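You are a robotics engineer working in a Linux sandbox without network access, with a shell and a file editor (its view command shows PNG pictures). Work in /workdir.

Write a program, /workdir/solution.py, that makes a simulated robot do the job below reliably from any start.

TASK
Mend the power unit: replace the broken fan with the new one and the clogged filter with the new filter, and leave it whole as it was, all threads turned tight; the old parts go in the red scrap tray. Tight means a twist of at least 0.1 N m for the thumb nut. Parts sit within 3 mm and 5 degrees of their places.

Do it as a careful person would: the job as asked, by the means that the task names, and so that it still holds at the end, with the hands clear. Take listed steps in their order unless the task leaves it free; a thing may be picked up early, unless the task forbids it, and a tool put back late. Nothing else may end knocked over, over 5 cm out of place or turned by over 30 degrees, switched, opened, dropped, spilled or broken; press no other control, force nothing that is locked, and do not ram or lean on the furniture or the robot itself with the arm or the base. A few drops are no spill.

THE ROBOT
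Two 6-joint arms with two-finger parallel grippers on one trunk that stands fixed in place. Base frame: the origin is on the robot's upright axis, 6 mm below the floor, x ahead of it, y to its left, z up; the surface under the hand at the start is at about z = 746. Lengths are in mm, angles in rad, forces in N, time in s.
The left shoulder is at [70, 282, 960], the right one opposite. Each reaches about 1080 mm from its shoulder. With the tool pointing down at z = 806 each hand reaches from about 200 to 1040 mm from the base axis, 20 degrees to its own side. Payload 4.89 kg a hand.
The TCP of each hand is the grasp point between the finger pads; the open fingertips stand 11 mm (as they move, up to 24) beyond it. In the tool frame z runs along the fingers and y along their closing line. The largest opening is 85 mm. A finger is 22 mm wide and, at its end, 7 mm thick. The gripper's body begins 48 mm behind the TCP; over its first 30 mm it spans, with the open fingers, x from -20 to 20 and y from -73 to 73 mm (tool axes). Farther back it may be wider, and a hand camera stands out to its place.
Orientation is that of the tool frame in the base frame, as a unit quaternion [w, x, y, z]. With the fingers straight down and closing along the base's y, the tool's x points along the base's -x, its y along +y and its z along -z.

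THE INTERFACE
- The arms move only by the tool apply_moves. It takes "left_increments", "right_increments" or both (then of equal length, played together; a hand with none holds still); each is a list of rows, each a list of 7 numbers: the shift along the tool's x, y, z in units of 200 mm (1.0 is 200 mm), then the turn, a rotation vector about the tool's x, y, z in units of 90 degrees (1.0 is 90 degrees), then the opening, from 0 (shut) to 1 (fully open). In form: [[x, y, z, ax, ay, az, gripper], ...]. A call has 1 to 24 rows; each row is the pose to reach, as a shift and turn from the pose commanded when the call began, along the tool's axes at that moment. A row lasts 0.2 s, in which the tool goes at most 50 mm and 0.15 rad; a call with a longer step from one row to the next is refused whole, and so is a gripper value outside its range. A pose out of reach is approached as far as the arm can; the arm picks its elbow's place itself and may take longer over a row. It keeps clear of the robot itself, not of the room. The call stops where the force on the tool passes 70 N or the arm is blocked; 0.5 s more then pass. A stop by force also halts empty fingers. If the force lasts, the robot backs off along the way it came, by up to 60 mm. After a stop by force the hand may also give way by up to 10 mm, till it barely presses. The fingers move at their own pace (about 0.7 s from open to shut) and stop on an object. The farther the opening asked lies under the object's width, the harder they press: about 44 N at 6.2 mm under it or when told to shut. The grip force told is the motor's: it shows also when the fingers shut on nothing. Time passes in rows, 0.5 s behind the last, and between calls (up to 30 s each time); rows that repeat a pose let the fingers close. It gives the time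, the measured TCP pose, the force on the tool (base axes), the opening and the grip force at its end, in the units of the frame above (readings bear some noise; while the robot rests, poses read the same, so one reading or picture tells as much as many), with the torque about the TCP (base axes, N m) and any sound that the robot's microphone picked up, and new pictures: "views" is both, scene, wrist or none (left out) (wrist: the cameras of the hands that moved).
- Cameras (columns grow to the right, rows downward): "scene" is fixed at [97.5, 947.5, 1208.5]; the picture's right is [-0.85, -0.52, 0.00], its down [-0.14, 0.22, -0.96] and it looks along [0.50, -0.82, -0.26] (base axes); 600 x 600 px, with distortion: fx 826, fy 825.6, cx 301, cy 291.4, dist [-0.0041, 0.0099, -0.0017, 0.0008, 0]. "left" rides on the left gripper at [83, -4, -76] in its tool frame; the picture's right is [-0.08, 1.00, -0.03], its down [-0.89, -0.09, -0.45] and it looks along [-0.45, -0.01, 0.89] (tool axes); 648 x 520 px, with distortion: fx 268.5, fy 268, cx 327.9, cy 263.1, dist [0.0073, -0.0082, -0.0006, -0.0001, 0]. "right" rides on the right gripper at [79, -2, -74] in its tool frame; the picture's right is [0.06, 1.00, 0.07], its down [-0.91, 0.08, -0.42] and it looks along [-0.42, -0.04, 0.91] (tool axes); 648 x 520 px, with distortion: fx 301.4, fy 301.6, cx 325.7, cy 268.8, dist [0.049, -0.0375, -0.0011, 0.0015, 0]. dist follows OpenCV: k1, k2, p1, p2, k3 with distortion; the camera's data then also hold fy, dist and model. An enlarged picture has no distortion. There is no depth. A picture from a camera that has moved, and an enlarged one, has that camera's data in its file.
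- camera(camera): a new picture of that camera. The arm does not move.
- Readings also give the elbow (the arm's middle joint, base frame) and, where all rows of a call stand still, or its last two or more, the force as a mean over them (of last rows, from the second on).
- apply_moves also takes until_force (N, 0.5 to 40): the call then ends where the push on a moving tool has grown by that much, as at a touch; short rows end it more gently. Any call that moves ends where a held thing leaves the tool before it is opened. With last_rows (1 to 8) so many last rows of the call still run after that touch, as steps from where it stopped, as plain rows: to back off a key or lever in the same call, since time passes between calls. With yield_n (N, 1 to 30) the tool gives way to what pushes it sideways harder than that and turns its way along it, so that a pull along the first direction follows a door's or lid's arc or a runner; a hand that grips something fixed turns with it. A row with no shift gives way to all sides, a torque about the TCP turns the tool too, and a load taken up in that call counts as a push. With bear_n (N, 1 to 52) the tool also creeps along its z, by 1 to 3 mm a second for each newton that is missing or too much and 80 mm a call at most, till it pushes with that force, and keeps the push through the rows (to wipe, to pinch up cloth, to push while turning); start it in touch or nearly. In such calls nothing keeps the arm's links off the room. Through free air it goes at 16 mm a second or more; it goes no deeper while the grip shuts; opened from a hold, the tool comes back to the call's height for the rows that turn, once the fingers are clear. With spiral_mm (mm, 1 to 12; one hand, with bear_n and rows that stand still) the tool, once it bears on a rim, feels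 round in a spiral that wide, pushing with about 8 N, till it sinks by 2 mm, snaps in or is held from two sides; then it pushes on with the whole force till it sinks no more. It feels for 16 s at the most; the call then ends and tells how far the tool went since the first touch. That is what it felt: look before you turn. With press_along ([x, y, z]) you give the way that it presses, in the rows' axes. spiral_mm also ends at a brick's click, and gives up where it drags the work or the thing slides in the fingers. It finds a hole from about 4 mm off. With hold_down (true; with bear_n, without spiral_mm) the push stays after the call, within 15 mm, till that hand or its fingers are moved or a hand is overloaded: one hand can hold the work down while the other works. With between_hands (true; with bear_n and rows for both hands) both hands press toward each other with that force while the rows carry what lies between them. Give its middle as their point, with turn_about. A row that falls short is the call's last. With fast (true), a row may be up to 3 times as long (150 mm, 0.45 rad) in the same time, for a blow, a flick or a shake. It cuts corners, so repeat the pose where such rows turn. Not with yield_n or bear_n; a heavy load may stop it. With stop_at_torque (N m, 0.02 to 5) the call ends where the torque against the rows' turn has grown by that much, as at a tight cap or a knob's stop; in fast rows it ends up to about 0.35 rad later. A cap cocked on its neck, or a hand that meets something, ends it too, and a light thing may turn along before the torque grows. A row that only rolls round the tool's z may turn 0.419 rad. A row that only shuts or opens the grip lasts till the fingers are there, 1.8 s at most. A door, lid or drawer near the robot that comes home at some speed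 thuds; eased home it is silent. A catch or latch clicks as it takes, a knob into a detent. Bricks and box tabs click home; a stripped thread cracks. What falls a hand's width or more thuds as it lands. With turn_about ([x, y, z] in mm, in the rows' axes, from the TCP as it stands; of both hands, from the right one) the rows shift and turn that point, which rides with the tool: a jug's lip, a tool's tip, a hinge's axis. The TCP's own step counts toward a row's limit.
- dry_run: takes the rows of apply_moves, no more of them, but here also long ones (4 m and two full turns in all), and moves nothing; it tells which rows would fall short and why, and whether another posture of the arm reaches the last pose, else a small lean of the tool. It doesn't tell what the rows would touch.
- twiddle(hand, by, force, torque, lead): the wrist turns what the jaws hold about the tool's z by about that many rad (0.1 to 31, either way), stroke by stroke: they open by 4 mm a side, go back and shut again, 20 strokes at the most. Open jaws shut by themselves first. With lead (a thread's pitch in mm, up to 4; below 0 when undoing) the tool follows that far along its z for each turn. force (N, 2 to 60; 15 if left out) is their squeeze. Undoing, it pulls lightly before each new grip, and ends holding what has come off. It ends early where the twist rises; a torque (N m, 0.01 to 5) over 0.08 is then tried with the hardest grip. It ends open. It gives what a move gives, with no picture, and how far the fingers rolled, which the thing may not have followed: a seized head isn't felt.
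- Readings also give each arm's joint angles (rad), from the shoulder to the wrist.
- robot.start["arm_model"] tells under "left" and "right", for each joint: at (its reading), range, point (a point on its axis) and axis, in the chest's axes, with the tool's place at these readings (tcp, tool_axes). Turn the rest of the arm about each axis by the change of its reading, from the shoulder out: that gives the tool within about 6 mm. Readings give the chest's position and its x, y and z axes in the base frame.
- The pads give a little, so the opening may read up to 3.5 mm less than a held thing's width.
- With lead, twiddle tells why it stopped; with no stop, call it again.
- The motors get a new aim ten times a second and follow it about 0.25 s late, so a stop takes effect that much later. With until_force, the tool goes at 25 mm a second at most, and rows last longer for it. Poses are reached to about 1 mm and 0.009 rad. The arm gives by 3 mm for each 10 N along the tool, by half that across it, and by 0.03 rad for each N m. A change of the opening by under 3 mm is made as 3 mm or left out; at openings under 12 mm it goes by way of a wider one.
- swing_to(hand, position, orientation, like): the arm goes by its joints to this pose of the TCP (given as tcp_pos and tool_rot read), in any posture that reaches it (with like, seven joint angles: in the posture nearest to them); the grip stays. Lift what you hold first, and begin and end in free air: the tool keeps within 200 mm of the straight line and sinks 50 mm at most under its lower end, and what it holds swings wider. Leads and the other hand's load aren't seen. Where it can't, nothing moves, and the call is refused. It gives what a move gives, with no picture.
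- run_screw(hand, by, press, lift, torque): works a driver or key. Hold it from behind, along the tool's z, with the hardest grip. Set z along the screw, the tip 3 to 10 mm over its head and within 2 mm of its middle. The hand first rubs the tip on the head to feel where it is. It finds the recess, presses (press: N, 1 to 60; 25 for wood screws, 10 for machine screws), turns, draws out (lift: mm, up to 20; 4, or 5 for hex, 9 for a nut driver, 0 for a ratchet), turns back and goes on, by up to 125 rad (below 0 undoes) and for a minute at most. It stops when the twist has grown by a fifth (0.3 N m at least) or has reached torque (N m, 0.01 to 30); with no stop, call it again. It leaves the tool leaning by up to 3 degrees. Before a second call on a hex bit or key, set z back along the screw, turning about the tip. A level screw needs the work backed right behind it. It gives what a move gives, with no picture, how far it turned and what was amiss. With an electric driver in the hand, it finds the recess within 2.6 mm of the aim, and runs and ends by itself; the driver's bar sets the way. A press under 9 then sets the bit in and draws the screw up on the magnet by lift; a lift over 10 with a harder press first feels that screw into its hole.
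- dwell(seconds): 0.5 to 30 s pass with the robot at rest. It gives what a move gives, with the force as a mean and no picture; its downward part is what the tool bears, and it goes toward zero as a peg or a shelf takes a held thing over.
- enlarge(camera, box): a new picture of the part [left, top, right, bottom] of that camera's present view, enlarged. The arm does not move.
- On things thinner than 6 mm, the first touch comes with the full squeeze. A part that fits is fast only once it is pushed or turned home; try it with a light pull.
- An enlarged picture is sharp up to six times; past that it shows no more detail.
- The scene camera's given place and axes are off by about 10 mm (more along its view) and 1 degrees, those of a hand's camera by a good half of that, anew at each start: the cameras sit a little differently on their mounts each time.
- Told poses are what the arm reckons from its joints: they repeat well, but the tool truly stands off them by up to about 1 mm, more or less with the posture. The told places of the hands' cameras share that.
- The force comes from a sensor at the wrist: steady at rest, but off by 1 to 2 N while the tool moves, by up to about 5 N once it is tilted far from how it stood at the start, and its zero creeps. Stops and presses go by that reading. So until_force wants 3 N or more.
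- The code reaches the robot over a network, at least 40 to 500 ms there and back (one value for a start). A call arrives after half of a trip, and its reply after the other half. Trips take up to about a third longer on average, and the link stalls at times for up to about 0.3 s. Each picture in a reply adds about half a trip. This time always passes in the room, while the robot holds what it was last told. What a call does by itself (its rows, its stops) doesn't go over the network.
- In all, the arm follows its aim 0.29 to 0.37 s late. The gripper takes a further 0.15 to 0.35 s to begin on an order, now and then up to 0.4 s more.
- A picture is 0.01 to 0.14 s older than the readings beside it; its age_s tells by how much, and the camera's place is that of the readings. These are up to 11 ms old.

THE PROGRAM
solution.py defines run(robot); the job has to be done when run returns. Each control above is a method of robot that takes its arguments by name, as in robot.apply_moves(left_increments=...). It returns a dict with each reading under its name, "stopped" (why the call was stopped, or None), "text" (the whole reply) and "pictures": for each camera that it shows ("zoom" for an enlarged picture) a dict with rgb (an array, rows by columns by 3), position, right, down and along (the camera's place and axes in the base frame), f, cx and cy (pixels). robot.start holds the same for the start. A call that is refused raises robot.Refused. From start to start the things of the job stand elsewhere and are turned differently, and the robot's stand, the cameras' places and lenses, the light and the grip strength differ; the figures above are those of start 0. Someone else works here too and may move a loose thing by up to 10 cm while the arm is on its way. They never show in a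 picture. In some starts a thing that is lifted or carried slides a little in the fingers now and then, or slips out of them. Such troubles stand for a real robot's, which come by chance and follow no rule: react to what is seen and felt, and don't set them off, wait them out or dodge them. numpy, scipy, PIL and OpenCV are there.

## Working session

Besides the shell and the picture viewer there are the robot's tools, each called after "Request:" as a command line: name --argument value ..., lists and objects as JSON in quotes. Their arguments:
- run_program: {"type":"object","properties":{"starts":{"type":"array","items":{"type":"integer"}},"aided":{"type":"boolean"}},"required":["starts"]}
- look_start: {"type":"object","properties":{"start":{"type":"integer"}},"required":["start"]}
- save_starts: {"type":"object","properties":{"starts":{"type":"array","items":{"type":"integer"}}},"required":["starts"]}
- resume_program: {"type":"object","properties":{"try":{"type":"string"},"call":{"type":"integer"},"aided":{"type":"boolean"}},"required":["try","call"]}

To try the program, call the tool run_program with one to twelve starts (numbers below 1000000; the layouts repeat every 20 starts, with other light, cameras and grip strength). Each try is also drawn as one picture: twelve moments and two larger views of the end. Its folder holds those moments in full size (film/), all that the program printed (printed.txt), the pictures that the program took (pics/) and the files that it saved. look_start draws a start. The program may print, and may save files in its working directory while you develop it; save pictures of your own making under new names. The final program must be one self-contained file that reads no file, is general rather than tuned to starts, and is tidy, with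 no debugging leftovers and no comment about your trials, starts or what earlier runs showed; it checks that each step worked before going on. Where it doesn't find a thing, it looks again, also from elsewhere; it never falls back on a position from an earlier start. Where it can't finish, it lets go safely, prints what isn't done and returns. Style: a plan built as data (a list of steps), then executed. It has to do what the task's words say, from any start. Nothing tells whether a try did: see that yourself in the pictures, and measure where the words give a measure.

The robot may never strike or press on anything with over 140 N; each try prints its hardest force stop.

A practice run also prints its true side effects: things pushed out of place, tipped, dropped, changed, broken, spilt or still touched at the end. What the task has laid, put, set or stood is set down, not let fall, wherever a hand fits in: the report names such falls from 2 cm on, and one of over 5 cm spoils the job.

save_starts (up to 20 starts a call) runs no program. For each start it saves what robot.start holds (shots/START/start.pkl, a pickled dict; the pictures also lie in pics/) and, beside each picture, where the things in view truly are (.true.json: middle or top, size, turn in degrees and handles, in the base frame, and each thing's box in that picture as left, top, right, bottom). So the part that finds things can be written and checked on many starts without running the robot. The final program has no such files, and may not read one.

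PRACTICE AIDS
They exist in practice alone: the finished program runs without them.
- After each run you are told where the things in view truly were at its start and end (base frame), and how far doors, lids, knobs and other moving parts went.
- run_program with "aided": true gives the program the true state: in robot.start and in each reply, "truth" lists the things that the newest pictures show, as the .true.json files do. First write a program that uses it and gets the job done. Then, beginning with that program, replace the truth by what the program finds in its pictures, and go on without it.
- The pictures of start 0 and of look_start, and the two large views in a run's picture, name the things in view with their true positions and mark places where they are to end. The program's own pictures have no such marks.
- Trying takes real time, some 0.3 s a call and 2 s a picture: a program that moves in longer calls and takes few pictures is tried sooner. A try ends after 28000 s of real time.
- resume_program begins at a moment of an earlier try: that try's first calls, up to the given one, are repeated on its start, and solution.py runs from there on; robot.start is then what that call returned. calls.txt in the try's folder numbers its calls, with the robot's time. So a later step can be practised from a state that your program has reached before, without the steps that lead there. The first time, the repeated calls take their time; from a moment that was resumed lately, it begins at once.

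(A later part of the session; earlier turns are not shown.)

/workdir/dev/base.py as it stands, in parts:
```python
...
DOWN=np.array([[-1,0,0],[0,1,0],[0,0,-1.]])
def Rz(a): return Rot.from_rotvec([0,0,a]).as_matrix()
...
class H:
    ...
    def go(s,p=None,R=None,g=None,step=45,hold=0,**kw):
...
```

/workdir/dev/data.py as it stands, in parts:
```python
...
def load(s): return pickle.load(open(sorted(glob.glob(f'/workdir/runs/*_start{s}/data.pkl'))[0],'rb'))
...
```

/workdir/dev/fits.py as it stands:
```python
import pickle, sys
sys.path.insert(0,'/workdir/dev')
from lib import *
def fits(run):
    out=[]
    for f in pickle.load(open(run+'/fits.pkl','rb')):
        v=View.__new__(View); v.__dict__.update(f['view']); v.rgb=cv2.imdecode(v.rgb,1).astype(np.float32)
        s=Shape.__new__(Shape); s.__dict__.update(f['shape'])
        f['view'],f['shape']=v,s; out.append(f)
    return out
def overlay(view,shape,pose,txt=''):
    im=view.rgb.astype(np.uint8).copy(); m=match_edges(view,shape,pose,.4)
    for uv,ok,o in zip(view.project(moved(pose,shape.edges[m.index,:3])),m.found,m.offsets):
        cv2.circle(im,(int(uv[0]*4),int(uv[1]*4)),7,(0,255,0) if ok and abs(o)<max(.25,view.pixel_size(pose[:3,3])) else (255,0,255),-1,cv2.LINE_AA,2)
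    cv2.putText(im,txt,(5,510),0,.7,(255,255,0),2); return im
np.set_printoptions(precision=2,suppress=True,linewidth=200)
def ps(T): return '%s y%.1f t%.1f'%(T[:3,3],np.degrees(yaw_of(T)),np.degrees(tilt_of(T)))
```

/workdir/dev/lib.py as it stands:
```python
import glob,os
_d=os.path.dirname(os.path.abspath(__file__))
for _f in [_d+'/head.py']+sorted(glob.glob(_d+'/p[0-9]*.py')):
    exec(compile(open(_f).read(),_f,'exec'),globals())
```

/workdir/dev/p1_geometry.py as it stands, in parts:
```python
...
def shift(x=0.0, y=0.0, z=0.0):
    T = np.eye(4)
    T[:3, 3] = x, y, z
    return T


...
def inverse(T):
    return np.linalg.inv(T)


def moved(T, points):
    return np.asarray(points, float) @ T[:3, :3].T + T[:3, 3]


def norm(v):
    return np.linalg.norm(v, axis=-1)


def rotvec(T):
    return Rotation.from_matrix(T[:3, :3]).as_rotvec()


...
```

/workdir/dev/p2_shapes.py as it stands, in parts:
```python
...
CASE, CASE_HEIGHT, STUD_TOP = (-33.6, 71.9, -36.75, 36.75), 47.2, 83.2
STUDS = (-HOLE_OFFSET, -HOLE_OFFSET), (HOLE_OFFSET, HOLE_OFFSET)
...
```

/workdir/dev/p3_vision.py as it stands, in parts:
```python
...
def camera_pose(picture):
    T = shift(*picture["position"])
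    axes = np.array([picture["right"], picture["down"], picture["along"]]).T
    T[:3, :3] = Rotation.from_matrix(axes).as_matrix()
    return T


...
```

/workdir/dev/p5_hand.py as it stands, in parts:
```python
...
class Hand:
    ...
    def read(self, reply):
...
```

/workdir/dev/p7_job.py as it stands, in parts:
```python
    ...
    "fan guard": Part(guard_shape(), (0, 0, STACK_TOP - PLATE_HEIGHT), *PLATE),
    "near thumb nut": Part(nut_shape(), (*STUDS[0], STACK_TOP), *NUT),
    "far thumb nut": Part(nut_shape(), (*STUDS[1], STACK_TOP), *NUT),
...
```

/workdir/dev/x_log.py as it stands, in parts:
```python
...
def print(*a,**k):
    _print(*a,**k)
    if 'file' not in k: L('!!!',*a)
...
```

```bash
cd /workdir/runs && awk '/STEP screw on the near/{p=1} p' 014_start202/log.txt | grep -v "FIT.*measure_load" | sed -n 11,62p | cut -c1-210 | sed 's/<put_on_studs<screw_on//; s/near thumb nut//'
```

```text
#299 t1000 r move<rise<travel [537.   11.2 887.8] y-0.0 t0.3 F [-0.4  0.4 -0.6] w 14.0 28.2 
#300 t1002 r move<travel<put_on_studs [649.9  51.4 887.2] y4.7 t0.5 F [-0.4  0.4  0.2] w 14.0 28.2 
#301 t1004 r move<creep<put_on_studs [650.3  51.8 878.1] y4.7 t0.5 F [ 0.1 -0.3 -0.1] w 14.0 27.9 
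   FIT #302 track_unit [670.   34.  738.4] y-85.4 t0.0 share 0.99 like 0.50
   LOAD #303  in tool [1.14, 0.01, 27.12] axis [-0.2  0.1] share 1.00 mid [649.3  51.7 858.1] [([650.0, 51.0, 858.0], -154.0, 0), ([691.0, 16.0, 836.0], 129.0, 0)]
#304 t1006 r move [649.8  51.4 873.2] y4.7 t0.5 F [-0.5  0.5 -0.1] w 14.0 27.8 
#305 t1008 r move [651.1  51.5 867.7] y4.7 t0.5 F [-0.4  0.3  0.4] w 14.0 28.4 
#306 t1011 r move [651.2  51.8 864. ] y4.7 t0.5 F [-0.5  0.3  0.7] w 14.0 28.0 stopped in row 9 (right hand): TOUCH
#307 t1012 r move [651.2  51.6 870.2] y4.7 t0.5 F [-0.3  0.3 -0.4] w 14.0 28.3 
#308 t1013 r move<creep<put_on_studs [650.3  51.1 877.4] y4.7 t0.5 F [-0.2  0.5 -0.3] w 14.0 28.0 
   FIT #309 track_unit [670.1  33.7 738.4] y-85.4 t0.0 share 0.99 like 0.51
   LOAD #310  in tool [0.71, 0.03, 27.15] axis [-0.2  0.1] share 1.00 mid [649.8  51.1 857.3] [([650.0, 51.0, 858.0], -154.0, 0), ([691.0, 16.0, 836.0], 129.0, 0)]
#311 t1016 r move [650.5  51.2 873.3] y4.7 t0.5 F [-0.5  0.  -0.1] w 14.0 27.9 
#312 t1018 r move [650.3  51.1 868. ] y4.7 t0.5 F [-0.4 -0.3  0.8] w 14.0 27.7 
#313 t1021 r move [650.7  50.8 863.1] y4.7 t0.5 F [-0.3  0.6  0. ] w 14.0 27.8 stopped in row 10 (right hand): TOUCH
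#314 t1022 r move [650.6  50.6 869.4] y4.7 t0.5 F [-0.2  0.1 -0.3] w 14.0 28.6 
#315 t1023 r move<creep<put_on_studs [649.9  50.3 877.6] y4.7 t0.5 F [-0.3  0.  -0.6] w 14.0 28.2 
   FIT #316 track_unit [669.9  34.  738.4] y-85.4 t0.0 share 1.00 like 0.51
   LOAD #317  in tool [0.15, 0.23, 27.11] axis [-0.2  0.1] share 1.00 mid [649.9  50.5 857.6] [([650.0, 50.0, 859.0], -154.0, 0), ([691.0, 16.0, 836.0], 129.0, 0)]
#318 t1026 r move [648.6  51.1 873.3] y4.7 t0.5 F [0.4 0.2 0.6] w 14.0 28.0 
#319 t1028 r move [648.6  50.8 868.4] y4.7 t0.5 F [-0.2  0.2  0.2] w 14.0 28.5 
#320 t1030 r move [649.   52.1 863.9] y4.7 t0.5 F [-0.5  0.5  0.6] w 14.0 28.0 stopped in row 9 (right hand): TOUCH
#321 t1032 r move [649.   51.7 870.4] y4.7 t0.5 F [-0.2 -0.1 -0.5] w 14.0 28.4 
#322 t1033 r move<creep<put_on_studs [649.6  50.6 877.4] y4.7 t0.5 F [-0.4 -0.2 -0.2] w 14.0 28.5 
   FIT #323 track_unit [669.9  33.8 738.4] y-85.4 t0.0 share 0.99 like 0.50
   LOAD #324  in tool [1.02, 0.24, 27.11] axis [-0.2  0.1] share 1.00 mid [648.7  50.8 857.4] [([649.0, 51.0, 858.0], -154.0, 0), ([691.0, 16.0, 836.0], 129.0, 0)]
#325 t1036 r move [651.5  51.4 873.4] y4.7 t0.5 F [-0.9  0.  -0.2] w 14.0 27.8 
#326 t1038 r move [651.6  51.3 867.4] y4.7 t0.5 F [-0.5  0.   0.2] w 14.0 28.1 
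#327 t1040 r move [651.8  50.6 864.1] y4.7 t0.5 F [ 0.1 -0.2  1.1] w 14.0 28.0 stopped in row 8 (right hand): TOUCH
#328 t1042 r move [651.8  50.4 870.2] y4.7 t0.5 F [-0.5  0.5  0. ] w 14.0 28.2 
#329 t1043 r move<creep<put_on_studs [650.4  50.9 877.1] y4.7 t0.5 F [-0.5  0.  -0.6] w 14.0 28.4 
   FIT #330 track_unit [670.1  34.  738.4] y-85.4 t0.0 share 0.99 like 0.51
   LOAD #331  in tool [0.41, 0.35, 27.07] axis [-0.1  0.1] share 0.94 mid [650.1  51.2 857.1] [([650.0, 51.0, 858.0], -154.0, 0), ([691.0, 16.0, 836.0], 129.0, 0)]
#332 t1046 r move [649.6  52.1 873.7] y4.7 t0.5 F [-0.2  0.2 -0.3] w 14.0 28.1 
#333 t1047 r move [649.7  51.9 868.3] y4.7 t0.5 F [0.  0.6 0.7] w 14.0 27.5 
#334 t1050 r move [650.1  52.  863.5] y4.7 t0.5 F [-0.2 -0.1  0.7] w 14.0 28.7 stopped in row 9 (right hand): TOUCH
#335 t1052 r move [649.6  52.7 869.6] y4.7 t0.5 F [-0.2 -0.2 -0.2] w 14.0 28.2 
#336 t1053 r move<creep<put_on_studs [650.6  50.8 877.6] y4.7 t0.5 F [-0.2  0.2 -0.9] w 14.0 28.5 
   FIT #337 track_unit [670.1  34.  738.4] y-85.4 t0.0 share 0.99 like 0.50
   LOAD #338  in tool [0.91, 0.26, 27.1] axis [-0.1  0.1] share 0.98 mid [649.8  51.  857.6] [([650.0, 51.0, 858.0], -154.0, 0), ([691.0, 16.0, 836.0], 129.0, 0)]
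#339 t1056 r move [651.2  49.9 873.6] y4.7 t0.5 F [-0.2  0.4  0.3] w 14.0 28.3 
#340 t1058 r move [650.   50.2 867.6] y4.7 t0.5 F [-0.1  0.   0.2] w 14.0 28.2 
#341 t1061 r move [650.1  51.2 859.1] y4.7 t0.5 F [-0.6  3.   0.9] w 14.0 28.0 stopped in row 12 (right hand): TOUCH
#342 t1125 r twiddle<screw_on [649.8  51.1 858.1] y-125.2 t0.8 F [-0.7 -0.1 -0.3] w 22.0 0.1 fingers rolled: 17.977 | strokes: 7
#343 t1187 r twiddle<screw_on [649.7  51.2 856.2] y-125.0 t1.0 F [-0.4 -0.4  0.5] w 22.0 0.0 fingers rolled: 15.708 | strokes: 6
#344 t1220 r twiddle<screw_on [649.3  51.7 855.9] y-73.9 t0.4 F [-0.1 -0.1  0.5] w 22.0 0.1 fingers rolled: 2.478 | strokes: 4 | stopped: the twist at the wrist rose to the torque asked for
#345 t1222 r set_opening<let_go<back_off [649.3  51.7 856. ] y-73.9 t0.4 F [-0.2 -0.2  0.6] w 32.0 0.1 
#346 t1224 r move<back_off<screw_on [649.4  51.8 901.1] y-73.9 t0.4 F [ 0.  -0.2 -0.3] w 32.0 0.2 
#347 t1227 r move<travel<visit_unit [671.2  22.7 887.5] y4.6 t0.3 F [-0.4  0.1  0.2] w 85.2 0.1 
   FIT #348 track_unit<visit_unit<screw_on [669.8  34.  738.4] y-85.2 t0.0 share 0.99 like 0.52
   FIT #349 recognise<measure<screw_on [649.   51.1 828.9] y-86.8 t0.3 share 1.00 like 0.63
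   SEEN  [649.4  51.3 835.2] [649.4  51.3 828.1] y-86.8 t0.0 [([650.0, 51.0, 836.0], -97.0, 0), ([691.0, 17.0, 836.0], 130.0, 0)]
```

```bash
cd /workdir && cat dev/x_land.py; sed -n 1,40p dev/base.py; cat > /tmp/t.py <<'E'
import sys; sys.path.insert(0,'/workdir/dev')
from fits import *
for f in fits('/workdir/runs/014_start202'):
    if 300<f['n']<340: print(f['n'],f['tag'][:10],f['view'].told[:3,3],np.degrees(rotvec(f['view'].told)), moved(inverse(f['view'].pose),f['pose'][:3,3]) if f['tag']=='load' else '')
E
python3 /tmp/t.py
```

```text
def run(robot):
    h=H(robot,'left'); rng=np.random.default_rng(0); rec=[]
    R0=Rz(-.15)@DOWN; P=np.array([500,50,900.])
    def note(t): rec.append((t,h.p.copy(),h.R.copy(),h.mp.copy(),h.mR.copy(),h.d['left_joint angles']))
    h.go(P,R0,hold=1); note('s')
    for k in range(40):
        h.go(P+[*rng.uniform(-1.5,1.5,2),4*(k%2)+rng.uniform(0,1)],hold=1); note('a')
    for k in range(40):
        h.go(P+[*rng.uniform(-1.,1.,2),0],hold=1); note('b')
    for k in range(40):
        h.go(P+[*rng.uniform(-1.5,1.5,2),4*(k%2)+rng.uniform(0,1)],Rot.from_rotvec(rng.uniform(-.012,.012,3)).as_matrix()@R0,hold=1); note('c')
    for k in range(20):
        h.go(P+[*rng.uniform(-1.5,1.5,2),4*(k%2)+rng.uniform(0,1)],Rz(.05*(k%2))@R0,hold=1); note('d')
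    pickle.dump(rec,open('rec.pkl','wb'))
import numpy as np, pickle, cv2
from scipy.spatial.transform import Rotation as Rot
DOWN=np.array([[-1,0,0],[0,1,0],[0,0,-1.]])
def Rz(a): return Rot.from_rotvec([0,0,a]).as_matrix()
def Ry(a): return Rot.from_rotvec([0,a,0]).as_matrix()
def Rx(a): return Rot.from_rotvec([a,0,0]).as_matrix()
def qm(q): return Rot.from_quat([q[1],q[2],q[3],q[0]]).as_matrix()
class H:
    def __init__(s,robot,name):
        s.r=robot; s.n=name; s.upd(robot.start); s.p=s.mp.copy(); s.R=s.mR.copy(); s.g=min(1,s.w/85)
    def upd(s,d):
        n=s.n; s.d=d
        s.mp=np.array(d[n+'_tcp_pos']); s.mR=qm(d[n+'_tool_rot']); s.w=d[n+'_grip_width']; s.F=np.array(d[n+'_contact_force'])
    def go(s,p=None,R=None,g=None,step=45,hold=0,**kw):
        p=s.p if p is None else np.array(p,float); R=s.R if R is None else R; g=s.g if g is None else g/85
        while True:
            dp=s.R.T@(p-s.p); rv=Rot.from_matrix(s.R.T@R).as_rotvec()
            n=max(1,int(np.ceil(max(np.linalg.norm(dp)/step,np.linalg.norm(rv)/0.14))))
            m=min(n,24-hold)
            rows=[list(dp*k/n/200)+list(rv*k/n/(np.pi/2))+[g] for k in range(1,m+1)]
            rows+= [rows[-1]]*hold
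            d=s.r.apply_moves(**{s.n+'_increments':[[float(x) for x in r] for r in rows]},**kw)
            s.upd(d); s.g=g
            s.p=s.p+s.R@dp*m/n; s.R=s.R@Rot.from_rotvec(rv*m/n).as_matrix()
            if d['stopped']:
                print('STOP',d['stopped']); s.p=s.mp.copy(); s.R=s.mR.copy(); return d
            if m==n: return d
    def st(s,tag=''):
        n=s.n;d=s.d
        print(tag,'t',d['clock'],'cmd',s.p.round(1),'meas',s.mp,'drot',np.degrees(Rot.from_matrix(s.mR@s.R.T).as_rotvec()).round(2),'F',s.F,'T',d[n+'_torque'],'w',s.w,'gf',d[n+'_grip_force'])
def proj(pic,P):
    P=np.array(P,float)-pic['position']; z=P@pic['along']
    return np.array([pic['cx']+pic['f']*(P@pic['right'])/z,pic['cy']+pic.get('fy',pic['f'])*(P@pic['down'])/z]),z
def zoom(robot,cam,pic,P,half):
    uv,z=proj(pic,P); h=half*pic['f']/z
    Hh,W=pic['rgb'].shape[:2]
    b=[int(max(0,uv[0]-h)),int(max(0,uv[1]-h)),int(min(W,uv[0]+h)),int(min(Hh,uv[1]+h))]
    d=robot.enlarge(camera=cam,box=b)
    return d
def find(tr,name): return [t for t in tr if t['name']==name and 'centre' in t]
302 track_unit [575.   43.4 951.5] [116.35 116.06  26.89] 
303 load [575.   43.4 951.4] [116.34 116.06  26.87] [  6.46  31.27 115.02]
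309 track_unit [575.5  42.7 950.6] [116.35 116.04  26.86] 
310 load [575.5  42.8 950.6] [116.34 116.05  26.86] [  6.45  31.22 114.92]
316 track_unit [574.9  42.1 951.6] [116.35 116.07  26.87] 
317 load [575.   42.1 951.6] [116.35 116.07  26.87] [  6.52  31.54 115.86]
323 track_unit [574.1  42.4 951. ] [116.34 116.04  26.89] 
324 load [574.1  42.4 951. ] [116.34 116.05  26.88] [  6.5   31.41 115.41]
330 track_unit [575.1  42.7 951.1] [116.34 116.07  26.9 ] 
331 load [575.1  42.7 951.2] [116.34 116.07  26.9 ] [  6.57  31.6  115.99]
337 track_unit [575.6  42.6 950.9] [116.34 116.07  26.9 ] 
338 load [575.5  42.6 950.9] [116.34 116.08  26.9 ] [  6.49  31.27 115.01]
```

```bash
cd /workdir && cat > dev/x_noise.py <<'E'
def run(robot):
    h=H(robot,'left'); rng=np.random.default_rng(0); rec=[]
    R0=Rz(-.15)@DOWN; P=np.array([500,50,900.])
    def note(t):
        d=robot.camera(camera='left'); p=d['pictures']['left']
        rec.append((t,h.p.copy(),h.R.copy(),h.mp.copy(),h.mR.copy(),{k:v for k,v in p.items() if k!='rgb'},{k:v for k,v in d.items() if k!='pictures'}))
    note('0')
    h.go(P,R0,hold=1); note('s')
    for k in range(14):
        h.go(P+[*rng.uniform(-1.5,1.5,2),4*(k%2)+rng.uniform(0,1)],hold=1); note('a')
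    for k in range(10):
        h.go(P+[*rng.uniform(-1.,1.,2),0],hold=0); note('b')
    for k in range(10):
        h.go(P+[*rng.uniform(-1.5,1.5,2),8*(k%2)],Rot.from_rotvec(rng.uniform(-.012,.012,3)).as_matrix()@R0,step=1.5,until_force=4); note('c')
    for k in range(10):
        h.go(P+[rng.uniform(0,300),rng.uniform(-100,200),rng.uniform(0,60)],Rz(rng.uniform(-1,1))@R0,hold=1); note('d')
    pickle.dump(rec,open('rec.pkl','wb'))
E
cat dev/base.py dev/x_noise.py > solution.py
```

```text
(no output)
```

Request:
run_program --starts '[200]' --aided true

```text
start 200: the program ran to its end; ended at 88 s after 91 calls; force stops 0; side effects: none; picture: runs/015_start200/film.png
truly, at the start (base frame, mm): new fan middle [715.0, -201.0, 755.0], turned -3.0 degrees; new filter middle [873.0, -230.0, 750.0], turned -102.0 degrees; fan guard middle [874.0, 21.0, 831.0], turned -115.0 degrees; thumb nut middle [865.0, 46.0, 843.0], turned 31.0 degrees; thumb nut middle [883.0, -4.0, 843.0], turned 118.0 degrees; broken fan middle [874.0, 21.0, 811.0], turned -115.0 degrees; clogged filter middle [874.0, 21.0, 824.0], turned -115.0 degrees; red scrap tray top [854.0, 182.0, 750.0], turned 104.0 degrees; red scrap tray middle [854.0, 182.0, 760.0], turned -76.0 degrees; blue data lead middle [985.0, 392.0, 749.0]; vented power unit middle [864.0, 1.0, 795.0], turned -115.0 degrees
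truly, at the end (base frame, mm): new fan middle [715.0, -201.0, 755.0], turned -3.0 degrees; new filter middle [873.0, -230.0, 750.0], turned -102.0 degrees; fan guard middle [874.0, 21.0, 831.0], turned -115.0 degrees; thumb nut middle [865.0, 46.0, 843.0], turned 31.0 degrees; thumb nut middle [883.0, -4.0, 843.0], turned 118.0 degrees; broken fan middle [874.0, 21.0, 811.0], turned -115.0 degrees; clogged filter middle [874.0, 21.0, 824.0], turned -115.0 degrees; red scrap tray top [854.0, 182.0, 750.0], turned 104.0 degrees; red scrap tray middle [854.0, 182.0, 760.0], turned -76.0 degrees; vented power unit middle [864.0, 1.0, 795.0], turned -115.0 degrees; blue data lead middle [985.0, 392.0, 749.0]
```

```bash
cd /workdir && cat > /tmp/t.py <<'E'
import sys; sys.path.insert(0,'/workdir/dev')
from fits import *
rec=pickle.load(open('/workdir/runs/015_start200/rec.pkl','rb'))
print(rec[3][5]); print(list(rec[3][6].keys()), rec[3][6]['text'][:300])
def T(p,R): t=shift(*p); t[:3,:3]=R; return t
ms=[inverse(T(r[3],r[4]))@camera_pose(r[5]) for r in rec]
M=shift(*np.mean([m[:3,3] for m in ms],0)); M[:3,:3]=Rotation.from_matrix([m[:3,:3] for m in ms]).mean().as_matrix()
for r in rec:
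    c=camera_pose(r[5])@inverse(M); cmd=T(r[1],r[2]); rd=T(r[3],r[4])
    print(r[0],'cam-cmd',c[:3,3]-r[1],np.degrees(rotvec(c@inverse(cmd))),'read-cam',r[3]-c[:3,3],np.degrees(rotvec(rd@inverse(c))))
E
python3 /tmp/t.py
```

```text
{'position': array([417.6,  67.2, 977.7]), 'right': array([ 0.14,  0.99, -0.03]), 'down': array([ 0.9 , -0.11,  0.43]), 'along': array([ 0.42, -0.09, -0.9 ]), 'f': 229.0, 'cx': 328.0, 'cy': 258.2, 'fy': 229.2, 'dist': array([ 0.06, -0.01,  0.  ,  0.  ,  0.  ]), 'model': 'radial', 'age_s': 0.042}
['stopped', 'text', 'taken', 'truth'] taken
0 cam-cmd [-0.2  -0.04 -0.01] [-0.02 -0.01  0.01] read-cam [0.2  0.04 0.01] [ 0.02  0.01 -0.01]
s cam-cmd [-0.82  0.19 -0.26] [-0.11 -0.02  0.1 ] read-cam [ 0.02 -0.09 -0.04] [-0.01  0.03  0.01]
a cam-cmd [-0.42  0.3  -0.09] [-0.11 -0.03  0.12] read-cam [ 0.01  0.09 -0.25] [-0.    0.04 -0.01]
a cam-cmd [ 0.14  0.35 -0.17] [-0.11 -0.03  0.1 ] read-cam [ 0.11 -0.19 -0.04] [-0.02 -0.08  0.  ]
a cam-cmd [-0.15  0.42  0.18] [-0.11 -0.01  0.11] read-cam [ 0.03 -0.21 -0.12] [-0.01  0.02 -0.01]
a cam-cmd [-0.24  0.64 -0.28] [-0.11 -0.01  0.09] read-cam [-0.07 -0.19  0.17] [-0.02 -0.09  0.01]
a cam-cmd [-0.41  0.07  0.09] [-0.12 -0.01  0.1 ] read-cam [-0.16 -0.17  0.08] [0.01 0.02 0.  ]
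a cam-cmd [-0.16  0.08  0.49] [-0.12 -0.02  0.1 ] read-cam [-0.07  0.13 -0.23] [-0.   -0.09  0.01]
a cam-cmd [-0.81  0.14  0.81] [-0.1  -0.03  0.11] read-cam [ 0.01 -0.11 -0.04] [-0.02  0.04 -0.  ]
a cam-cmd [-1.    0.15  0.39] [-0.12 -0.02  0.09] read-cam [0.12 0.23 0.06] [ 0.   -0.08  0.01]
a cam-cmd [-0.47  0.15 -0.07] [-0.11 -0.01  0.11] read-cam [-0.27 -0.01 -0.03] [-0.    0.02 -0.01]
a cam-cmd [0.14 0.13 0.09] [-0.11 -0.02  0.1 ] read-cam [-0.18 -0.08  0.26] [-0.01 -0.08  0.01]
a cam-cmd [-0.08  0.6   0.71] [-0.12 -0.03  0.1 ] read-cam [ 0.22 -0.07 -0.35] [0.01 0.03 0.01]
a cam-cmd [0.03 0.42 0.54] [-0.12 -0.03  0.12] read-cam [-0.19 -0.2   0.05] [-0.   -0.08 -0.01]
a cam-cmd [ 0.12 -0.18  0.9 ] [-0.12 -0.02  0.11] read-cam [ 0.02  0.11 -0.04] [ 0.01  0.03 -0.  ]
a cam-cmd [-0.5   0.39  0.41] [-0.11 -0.02  0.11] read-cam [-0.08 -0.1   0.17] [-0.01 -0.09 -0.  ]
b cam-cmd [-0.61  0.02  0.93] [-0.12 -0.01  0.12] read-cam [ 0.03 -0.1  -0.23] [ 0.01  0.02 -0.01]
b cam-cmd [0.19 0.34 0.52] [-0.11 -0.01  0.12] read-cam [-0.17 -0.13  0.08] [-0.01  0.02 -0.02]
b cam-cmd [-0.27  0.33  0.74] [-0.12 -0.02  0.1 ] read-cam [-0.18 -0.28 -0.14] [0.01 0.03 0.  ]
b cam-cmd [ 0.01 -0.09  0.74] [-0.12 -0.02  0.1 ] read-cam [-0.18 -0.18 -0.14] [0.01 0.03 0.  ]
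b cam-cmd [0.09 0.03 0.21] [-0.1  -0.01  0.11] read-cam [ 0.44 -0.21  0.39] [-0.01  0.02 -0.01]
b cam-cmd [-0.17  0.28 -0.07] [-0.11 -0.02  0.11] read-cam [ 0.22  0.1  -0.13] [-0.    0.03 -0.  ]
b cam-cmd [ 0.2  -0.43 -0.17] [-0.11 -0.02  0.09] read-cam [ 0.13  0.23 -0.03] [-0.01  0.03  0.02]
b cam-cmd [ 0.09 -0.28  0.04] [-0.09 -0.03  0.1 ] read-cam [ 0.11  0.29 -0.04] [-0.02  0.04  0.01]
b cam-cmd [-0.37  0.7  -0.15] [-0.11 -0.03  0.11] read-cam [ 0.11 -0.1  -0.05] [-0.    0.04 -0.01]
b cam-cmd [-0.72  0.41 -0.15] [-0.11 -0.03  0.11] read-cam [ 0.11 -0.01 -0.05] [-0.    0.04 -0.01]
c cam-cmd [-0.26  0.56 -0.26] [-0.14  0.16  0.01] read-cam [0.19 0.2  0.06] [ 0.09 -0.14  0.05]
c cam-cmd [-0.28  0.04  0.1 ] [0.14 0.17 0.02] read-cam [0.05 0.27 0.1 ] [-0.03  0.03 -0.04]
c cam-cmd [-0.5   0.19  0.29] [-0.14  0.05 -0.07] read-cam [-0.02 -0.05  0.31] [ 0.01 -0.05  0.01]
c cam-cmd [-0.52  0.04  0.03] [0.01 0.11 0.11] read-cam [ 0.04 -0.09  0.07] [-0.03  0.   -0.01]
c cam-cmd [-0.03 -0.08  0.24] [ 0.07  0.14 -0.19] read-cam [0.04 0.02 0.26] [-0.04  0.    0.  ]
c cam-cmd [-0.02  0.2  -0.03] [ 0.06  0.13 -0.02] read-cam [-0.07 -0.04  0.03] [ 0.03  0.06 -0.05]
c cam-cmd [0.22 0.   0.43] [-0.29  0.11  0.08] read-cam [-0.06  0.31  0.17] [-0.08  0.04  0.05]
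c cam-cmd [-0.48  0.36  0.43] [-0.2   0.09 -0.03] read-cam [-0.14 -0.03 -0.03] [-0.    0.04 -0.07]
c cam-cmd [-0.1   0.5   0.31] [-0.09  0.21  0.15] read-cam [-0.2  -0.17 -0.21] [-0.03 -0.    0.03]
c cam-cmd [-0.53  0.01  0.44] [-0.05 -0.04  0.22] read-cam [ 0.14  0.07 -0.14] [0.09 0.09 0.07]
d cam-cmd [-0.34  0.45  0.3 ] [ 0.   0.  -0.3] read-cam [ 0.27  0.06 -0.07] [-0.   -0.    0.09]
d cam-cmd [-0.26  0.43 -0.04] [-0.02  0.23  0.19] read-cam [ 0.03  0.24 -0.14] [ 0.07 -0.13 -0.1 ]
d cam-cmd [-0.2   0.44  0.53] [-0.13  0.07  0.01] read-cam [-0.29  0.07 -0.29] [ 0.01  0.05 -0.04]
d cam-cmd [-0.2  -0.14  0.08] [0.07 0.14 0.08] read-cam [-0.06 -0.16  0.04] [-0.03 -0.03 -0.06]
d cam-cmd [-0.5  -0.11  0.11] [ 0.02  0.07 -0.12] read-cam [0.03 0.01 0.13] [-0.02 -0.07 -0.01]
d cam-cmd [-0.53  0.21  0.38] [-0.03  0.08  0.08] read-cam [ 0.02  0.35 -0.08] [-0.06  0.05 -0.03]
d cam-cmd [-0.04  0.5   0.49] [-0.05 -0.18  0.01] read-cam [0.   0.05 0.26] [ 0.   -0.05  0.01]
d cam-cmd [-0.18 -0.22  0.06] [-0.1   0.27 -0.09] read-cam [-0.    0.14 -0.06] [ 0.09 -0.01  0.02]
d cam-cmd [-0.34  0.53  0.61] [-0.1   0.02 -0.07] read-cam [ 0.19 -0.02  0.11] [-0.12 -0.08  0.06]
d cam-cmd [-0.41  0.02  0.23] [-0.04  0.21  0.04] read-cam [-0.11  0.23  0.17] [0.09 0.01 0.  ]
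```

```bash
cd /workdir && cat > dev/t_ins.py <<'E'
import sys,re,glob; sys.path.insert(0,'/workdir/dev')
from fits import *
for run in sorted(glob.glob('/workdir/runs/'+sys.argv[1]+'_start*')):
    L=open(run+'/log.txt').read().split('\n'); F=pickle.load(open(run+'/fits.pkl','rb'))
    ks=[float(l.split(' k ')[1].split()[0]) for l in L if 'CAL' in l]
    if not ks: continue
    k=np.mean(ks); mv={}; step=''
    for l in L:
        if l.startswith('==='): step=l[9:]
        m=re.match(r'#(\d+) t\d+ (\w) (\S+) \[(.*?)\] y(\S+) t(\S+) F \[(.*?)\]',l)
        if m: mv[int(m[1])]=(m[2],m[3],np.array(m[4].split(),float),float(m[5]),step,'TOUCH' in l,np.array(m[7].split(),float))
    last=lambda n:mv[max(i for i in mv if i<n)]
    M={h:np.array([moved(inverse(f['view']['told']),last(f['n'])[2]) for f in F if last(f['n'])[0]==h]) for h in 'lr'}
    print(run[-3:],'noise',[M[h].std(0).mean().round(2) for h in 'lr'])
    for f in F:
        if f['tag'].startswith('track_unit<put_on'): U=f['pose']; un=f['n']
        if f['tag']=='load' and 'un' in dir() and f['n']==un+1:
            h,_,_,yaw,step,_,_=last(f['n']); p0=moved(f['view']['told'],M[h].mean(0))
            n=f['n']+1
            if n not in mv: continue
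            while not mv[n][5] and n+1 in mv and mv[n+1][1].startswith('move<put_on'): n+=1
            p=f['pose'][:3,3]+mv[n][2]-p0
            s=STUDS[0] if 'near' in step else STUDS[1] if 'far' in step else (0,0)
            d=p-moved(U,np.array([*s,STUD_TOP])*k)
            if 'nut' in step or d[2]>-2.2: print('   ',h,step[-14:],'yaw %4.0f'%yaw,d,'r %.2f'%norm(d[:2]),'OK' if d[2]<-2.2 else 'MISS',mv[n][6][:2])
E
python3 dev/t_ins.py 014
```

```text
200 noise [np.float64(0.2), np.float64(0.19)]
    l  far thumb nut yaw    6 [ 0.35 -0.12 -5.69] r 0.37 OK [1.9 0.3]
202 noise [np.float64(0.17), np.float64(0.2)]
    r  far thumb nut yaw    5 [ 0.   -0.37 -0.32] r 0.37 MISS [-0.6  0. ]
    r  far thumb nut yaw    5 [ 0.13 -0.06 -4.99] r 0.15 OK [0.6 0.2]
    r near thumb nut yaw    5 [0.88 0.49 0.2 ] r 1.01 MISS [-0.5  0.3]
    r near thumb nut yaw    5 [ 0.26 -0.24 -0.62] r 0.35 MISS [-0.3  0.6]
    r near thumb nut yaw    5 [-0.66  0.9  -0.56] r 1.11 MISS [-0.5  0.5]
    r near thumb nut yaw    5 [ 1.88 -0.51  0.  ] r 1.95 MISS [ 0.1 -0.2]
    r near thumb nut yaw    5 [ 0.43  0.79 -1.05] r 0.90 MISS [-0.2 -0.1]
    r near thumb nut yaw    5 [-0.3  -0.05 -4.68] r 0.31 OK [-0.6  3. ]
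203 noise [np.float64(0.18), np.float64(0.16)]
    r  far thumb nut yaw   -6 [-0.07  0.39 -4.1 ] r 0.39 OK [0.9 0.3]
    r near thumb nut yaw   -6 [-0.22  0.5  -0.62] r 0.54 MISS [ 0.7 -0.4]
    r near thumb nut yaw   -6 [-0.17  0.34 -3.13] r 0.38 OK [ 0.5 -0.1]
204 noise [np.float64(0.19), np.float64(0.17)]
    r  far thumb nut yaw   -2 [ 0.26 -0.13 -2.37] r 0.29 OK [1.4 0.2]
    r near thumb nut yaw   -2 [ 0.22 -0.33 -4.47] r 0.40 OK [-0.2 -0.6]
209 noise [np.float64(0.18), np.float64(0.18)]
    l  far thumb nut yaw   -5 [ 0.54 -0.09 -4.46] r 0.55 OK [ 0.1 -0.1]
    l near thumb nut yaw   -5 [-0.16  0.77 -0.53] r 0.79 MISS [ 0.5 -0.5]
    l near thumb nut yaw   -5 [-0.13  0.32 -4.33] r 0.34 OK [-0.5  0.1]
210 noise [np.float64(0.17), np.float64(0.2)]
    r  far thumb nut yaw   15 [ 0.01  0.   -0.97] r 0.01 MISS [ 0.9 -0.3]
    r  far thumb nut yaw   15 [ 0.29 -0.31 -4.22] r 0.42 OK [1.1 0.5]
    l near thumb nut yaw   14 [-0.05  0.24 -4.33] r 0.24 OK [0.5 0.4]
211 noise [np.float64(0.17), np.float64(0.14)]
    l  far thumb nut yaw   12 [ 0.53  0.3  -4.1 ] r 0.60 OK [1.1 0.3]
    l near thumb nut yaw   12 [ 0.48 -0.38 -0.72] r 0.62 MISS [0.5 0.8]
    l near thumb nut yaw   12 [-0.02  0.37 -4.19] r 0.37 OK [-0.4  1. ]
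214 noise [np.float64(0.17), np.float64(0.17)]
    l  far thumb nut yaw   -6 [-0.29  0.51 -4.49] r 0.58 OK [ 1.  -0.2]
    l near thumb nut yaw   -5 [ 0.04  0.03 -4.44] r 0.05 OK [-0.4  1.2]
215 noise [np.float64(0.15), np.float64(0.18)]
    r  far thumb nut yaw   13 [ 0.1   0.19 -4.95] r 0.21 OK [0.2 0. ]
    r near thumb nut yaw   13 [ 0.36  0.03 -0.9 ] r 0.37 MISS [-0.7  0.2]
    r near thumb nut yaw   13 [ 0.34  0.04 -0.68] r 0.34 MISS [-0.6 -0.5]
    r near thumb nut yaw   13 [-0.8  -0.08 -4.69] r 0.80 OK [-0.2 -0.5]
216 noise [np.float64(0.19), np.float64(0.21)]
    l  far thumb nut yaw   -8 [ 0.56 -0.18 -4.76] r 0.58 OK [-0.4  0.3]
    l near thumb nut yaw   -8 [ 0.13  0.66 -4.15] r 0.67 OK [-1.3  0.6]
```

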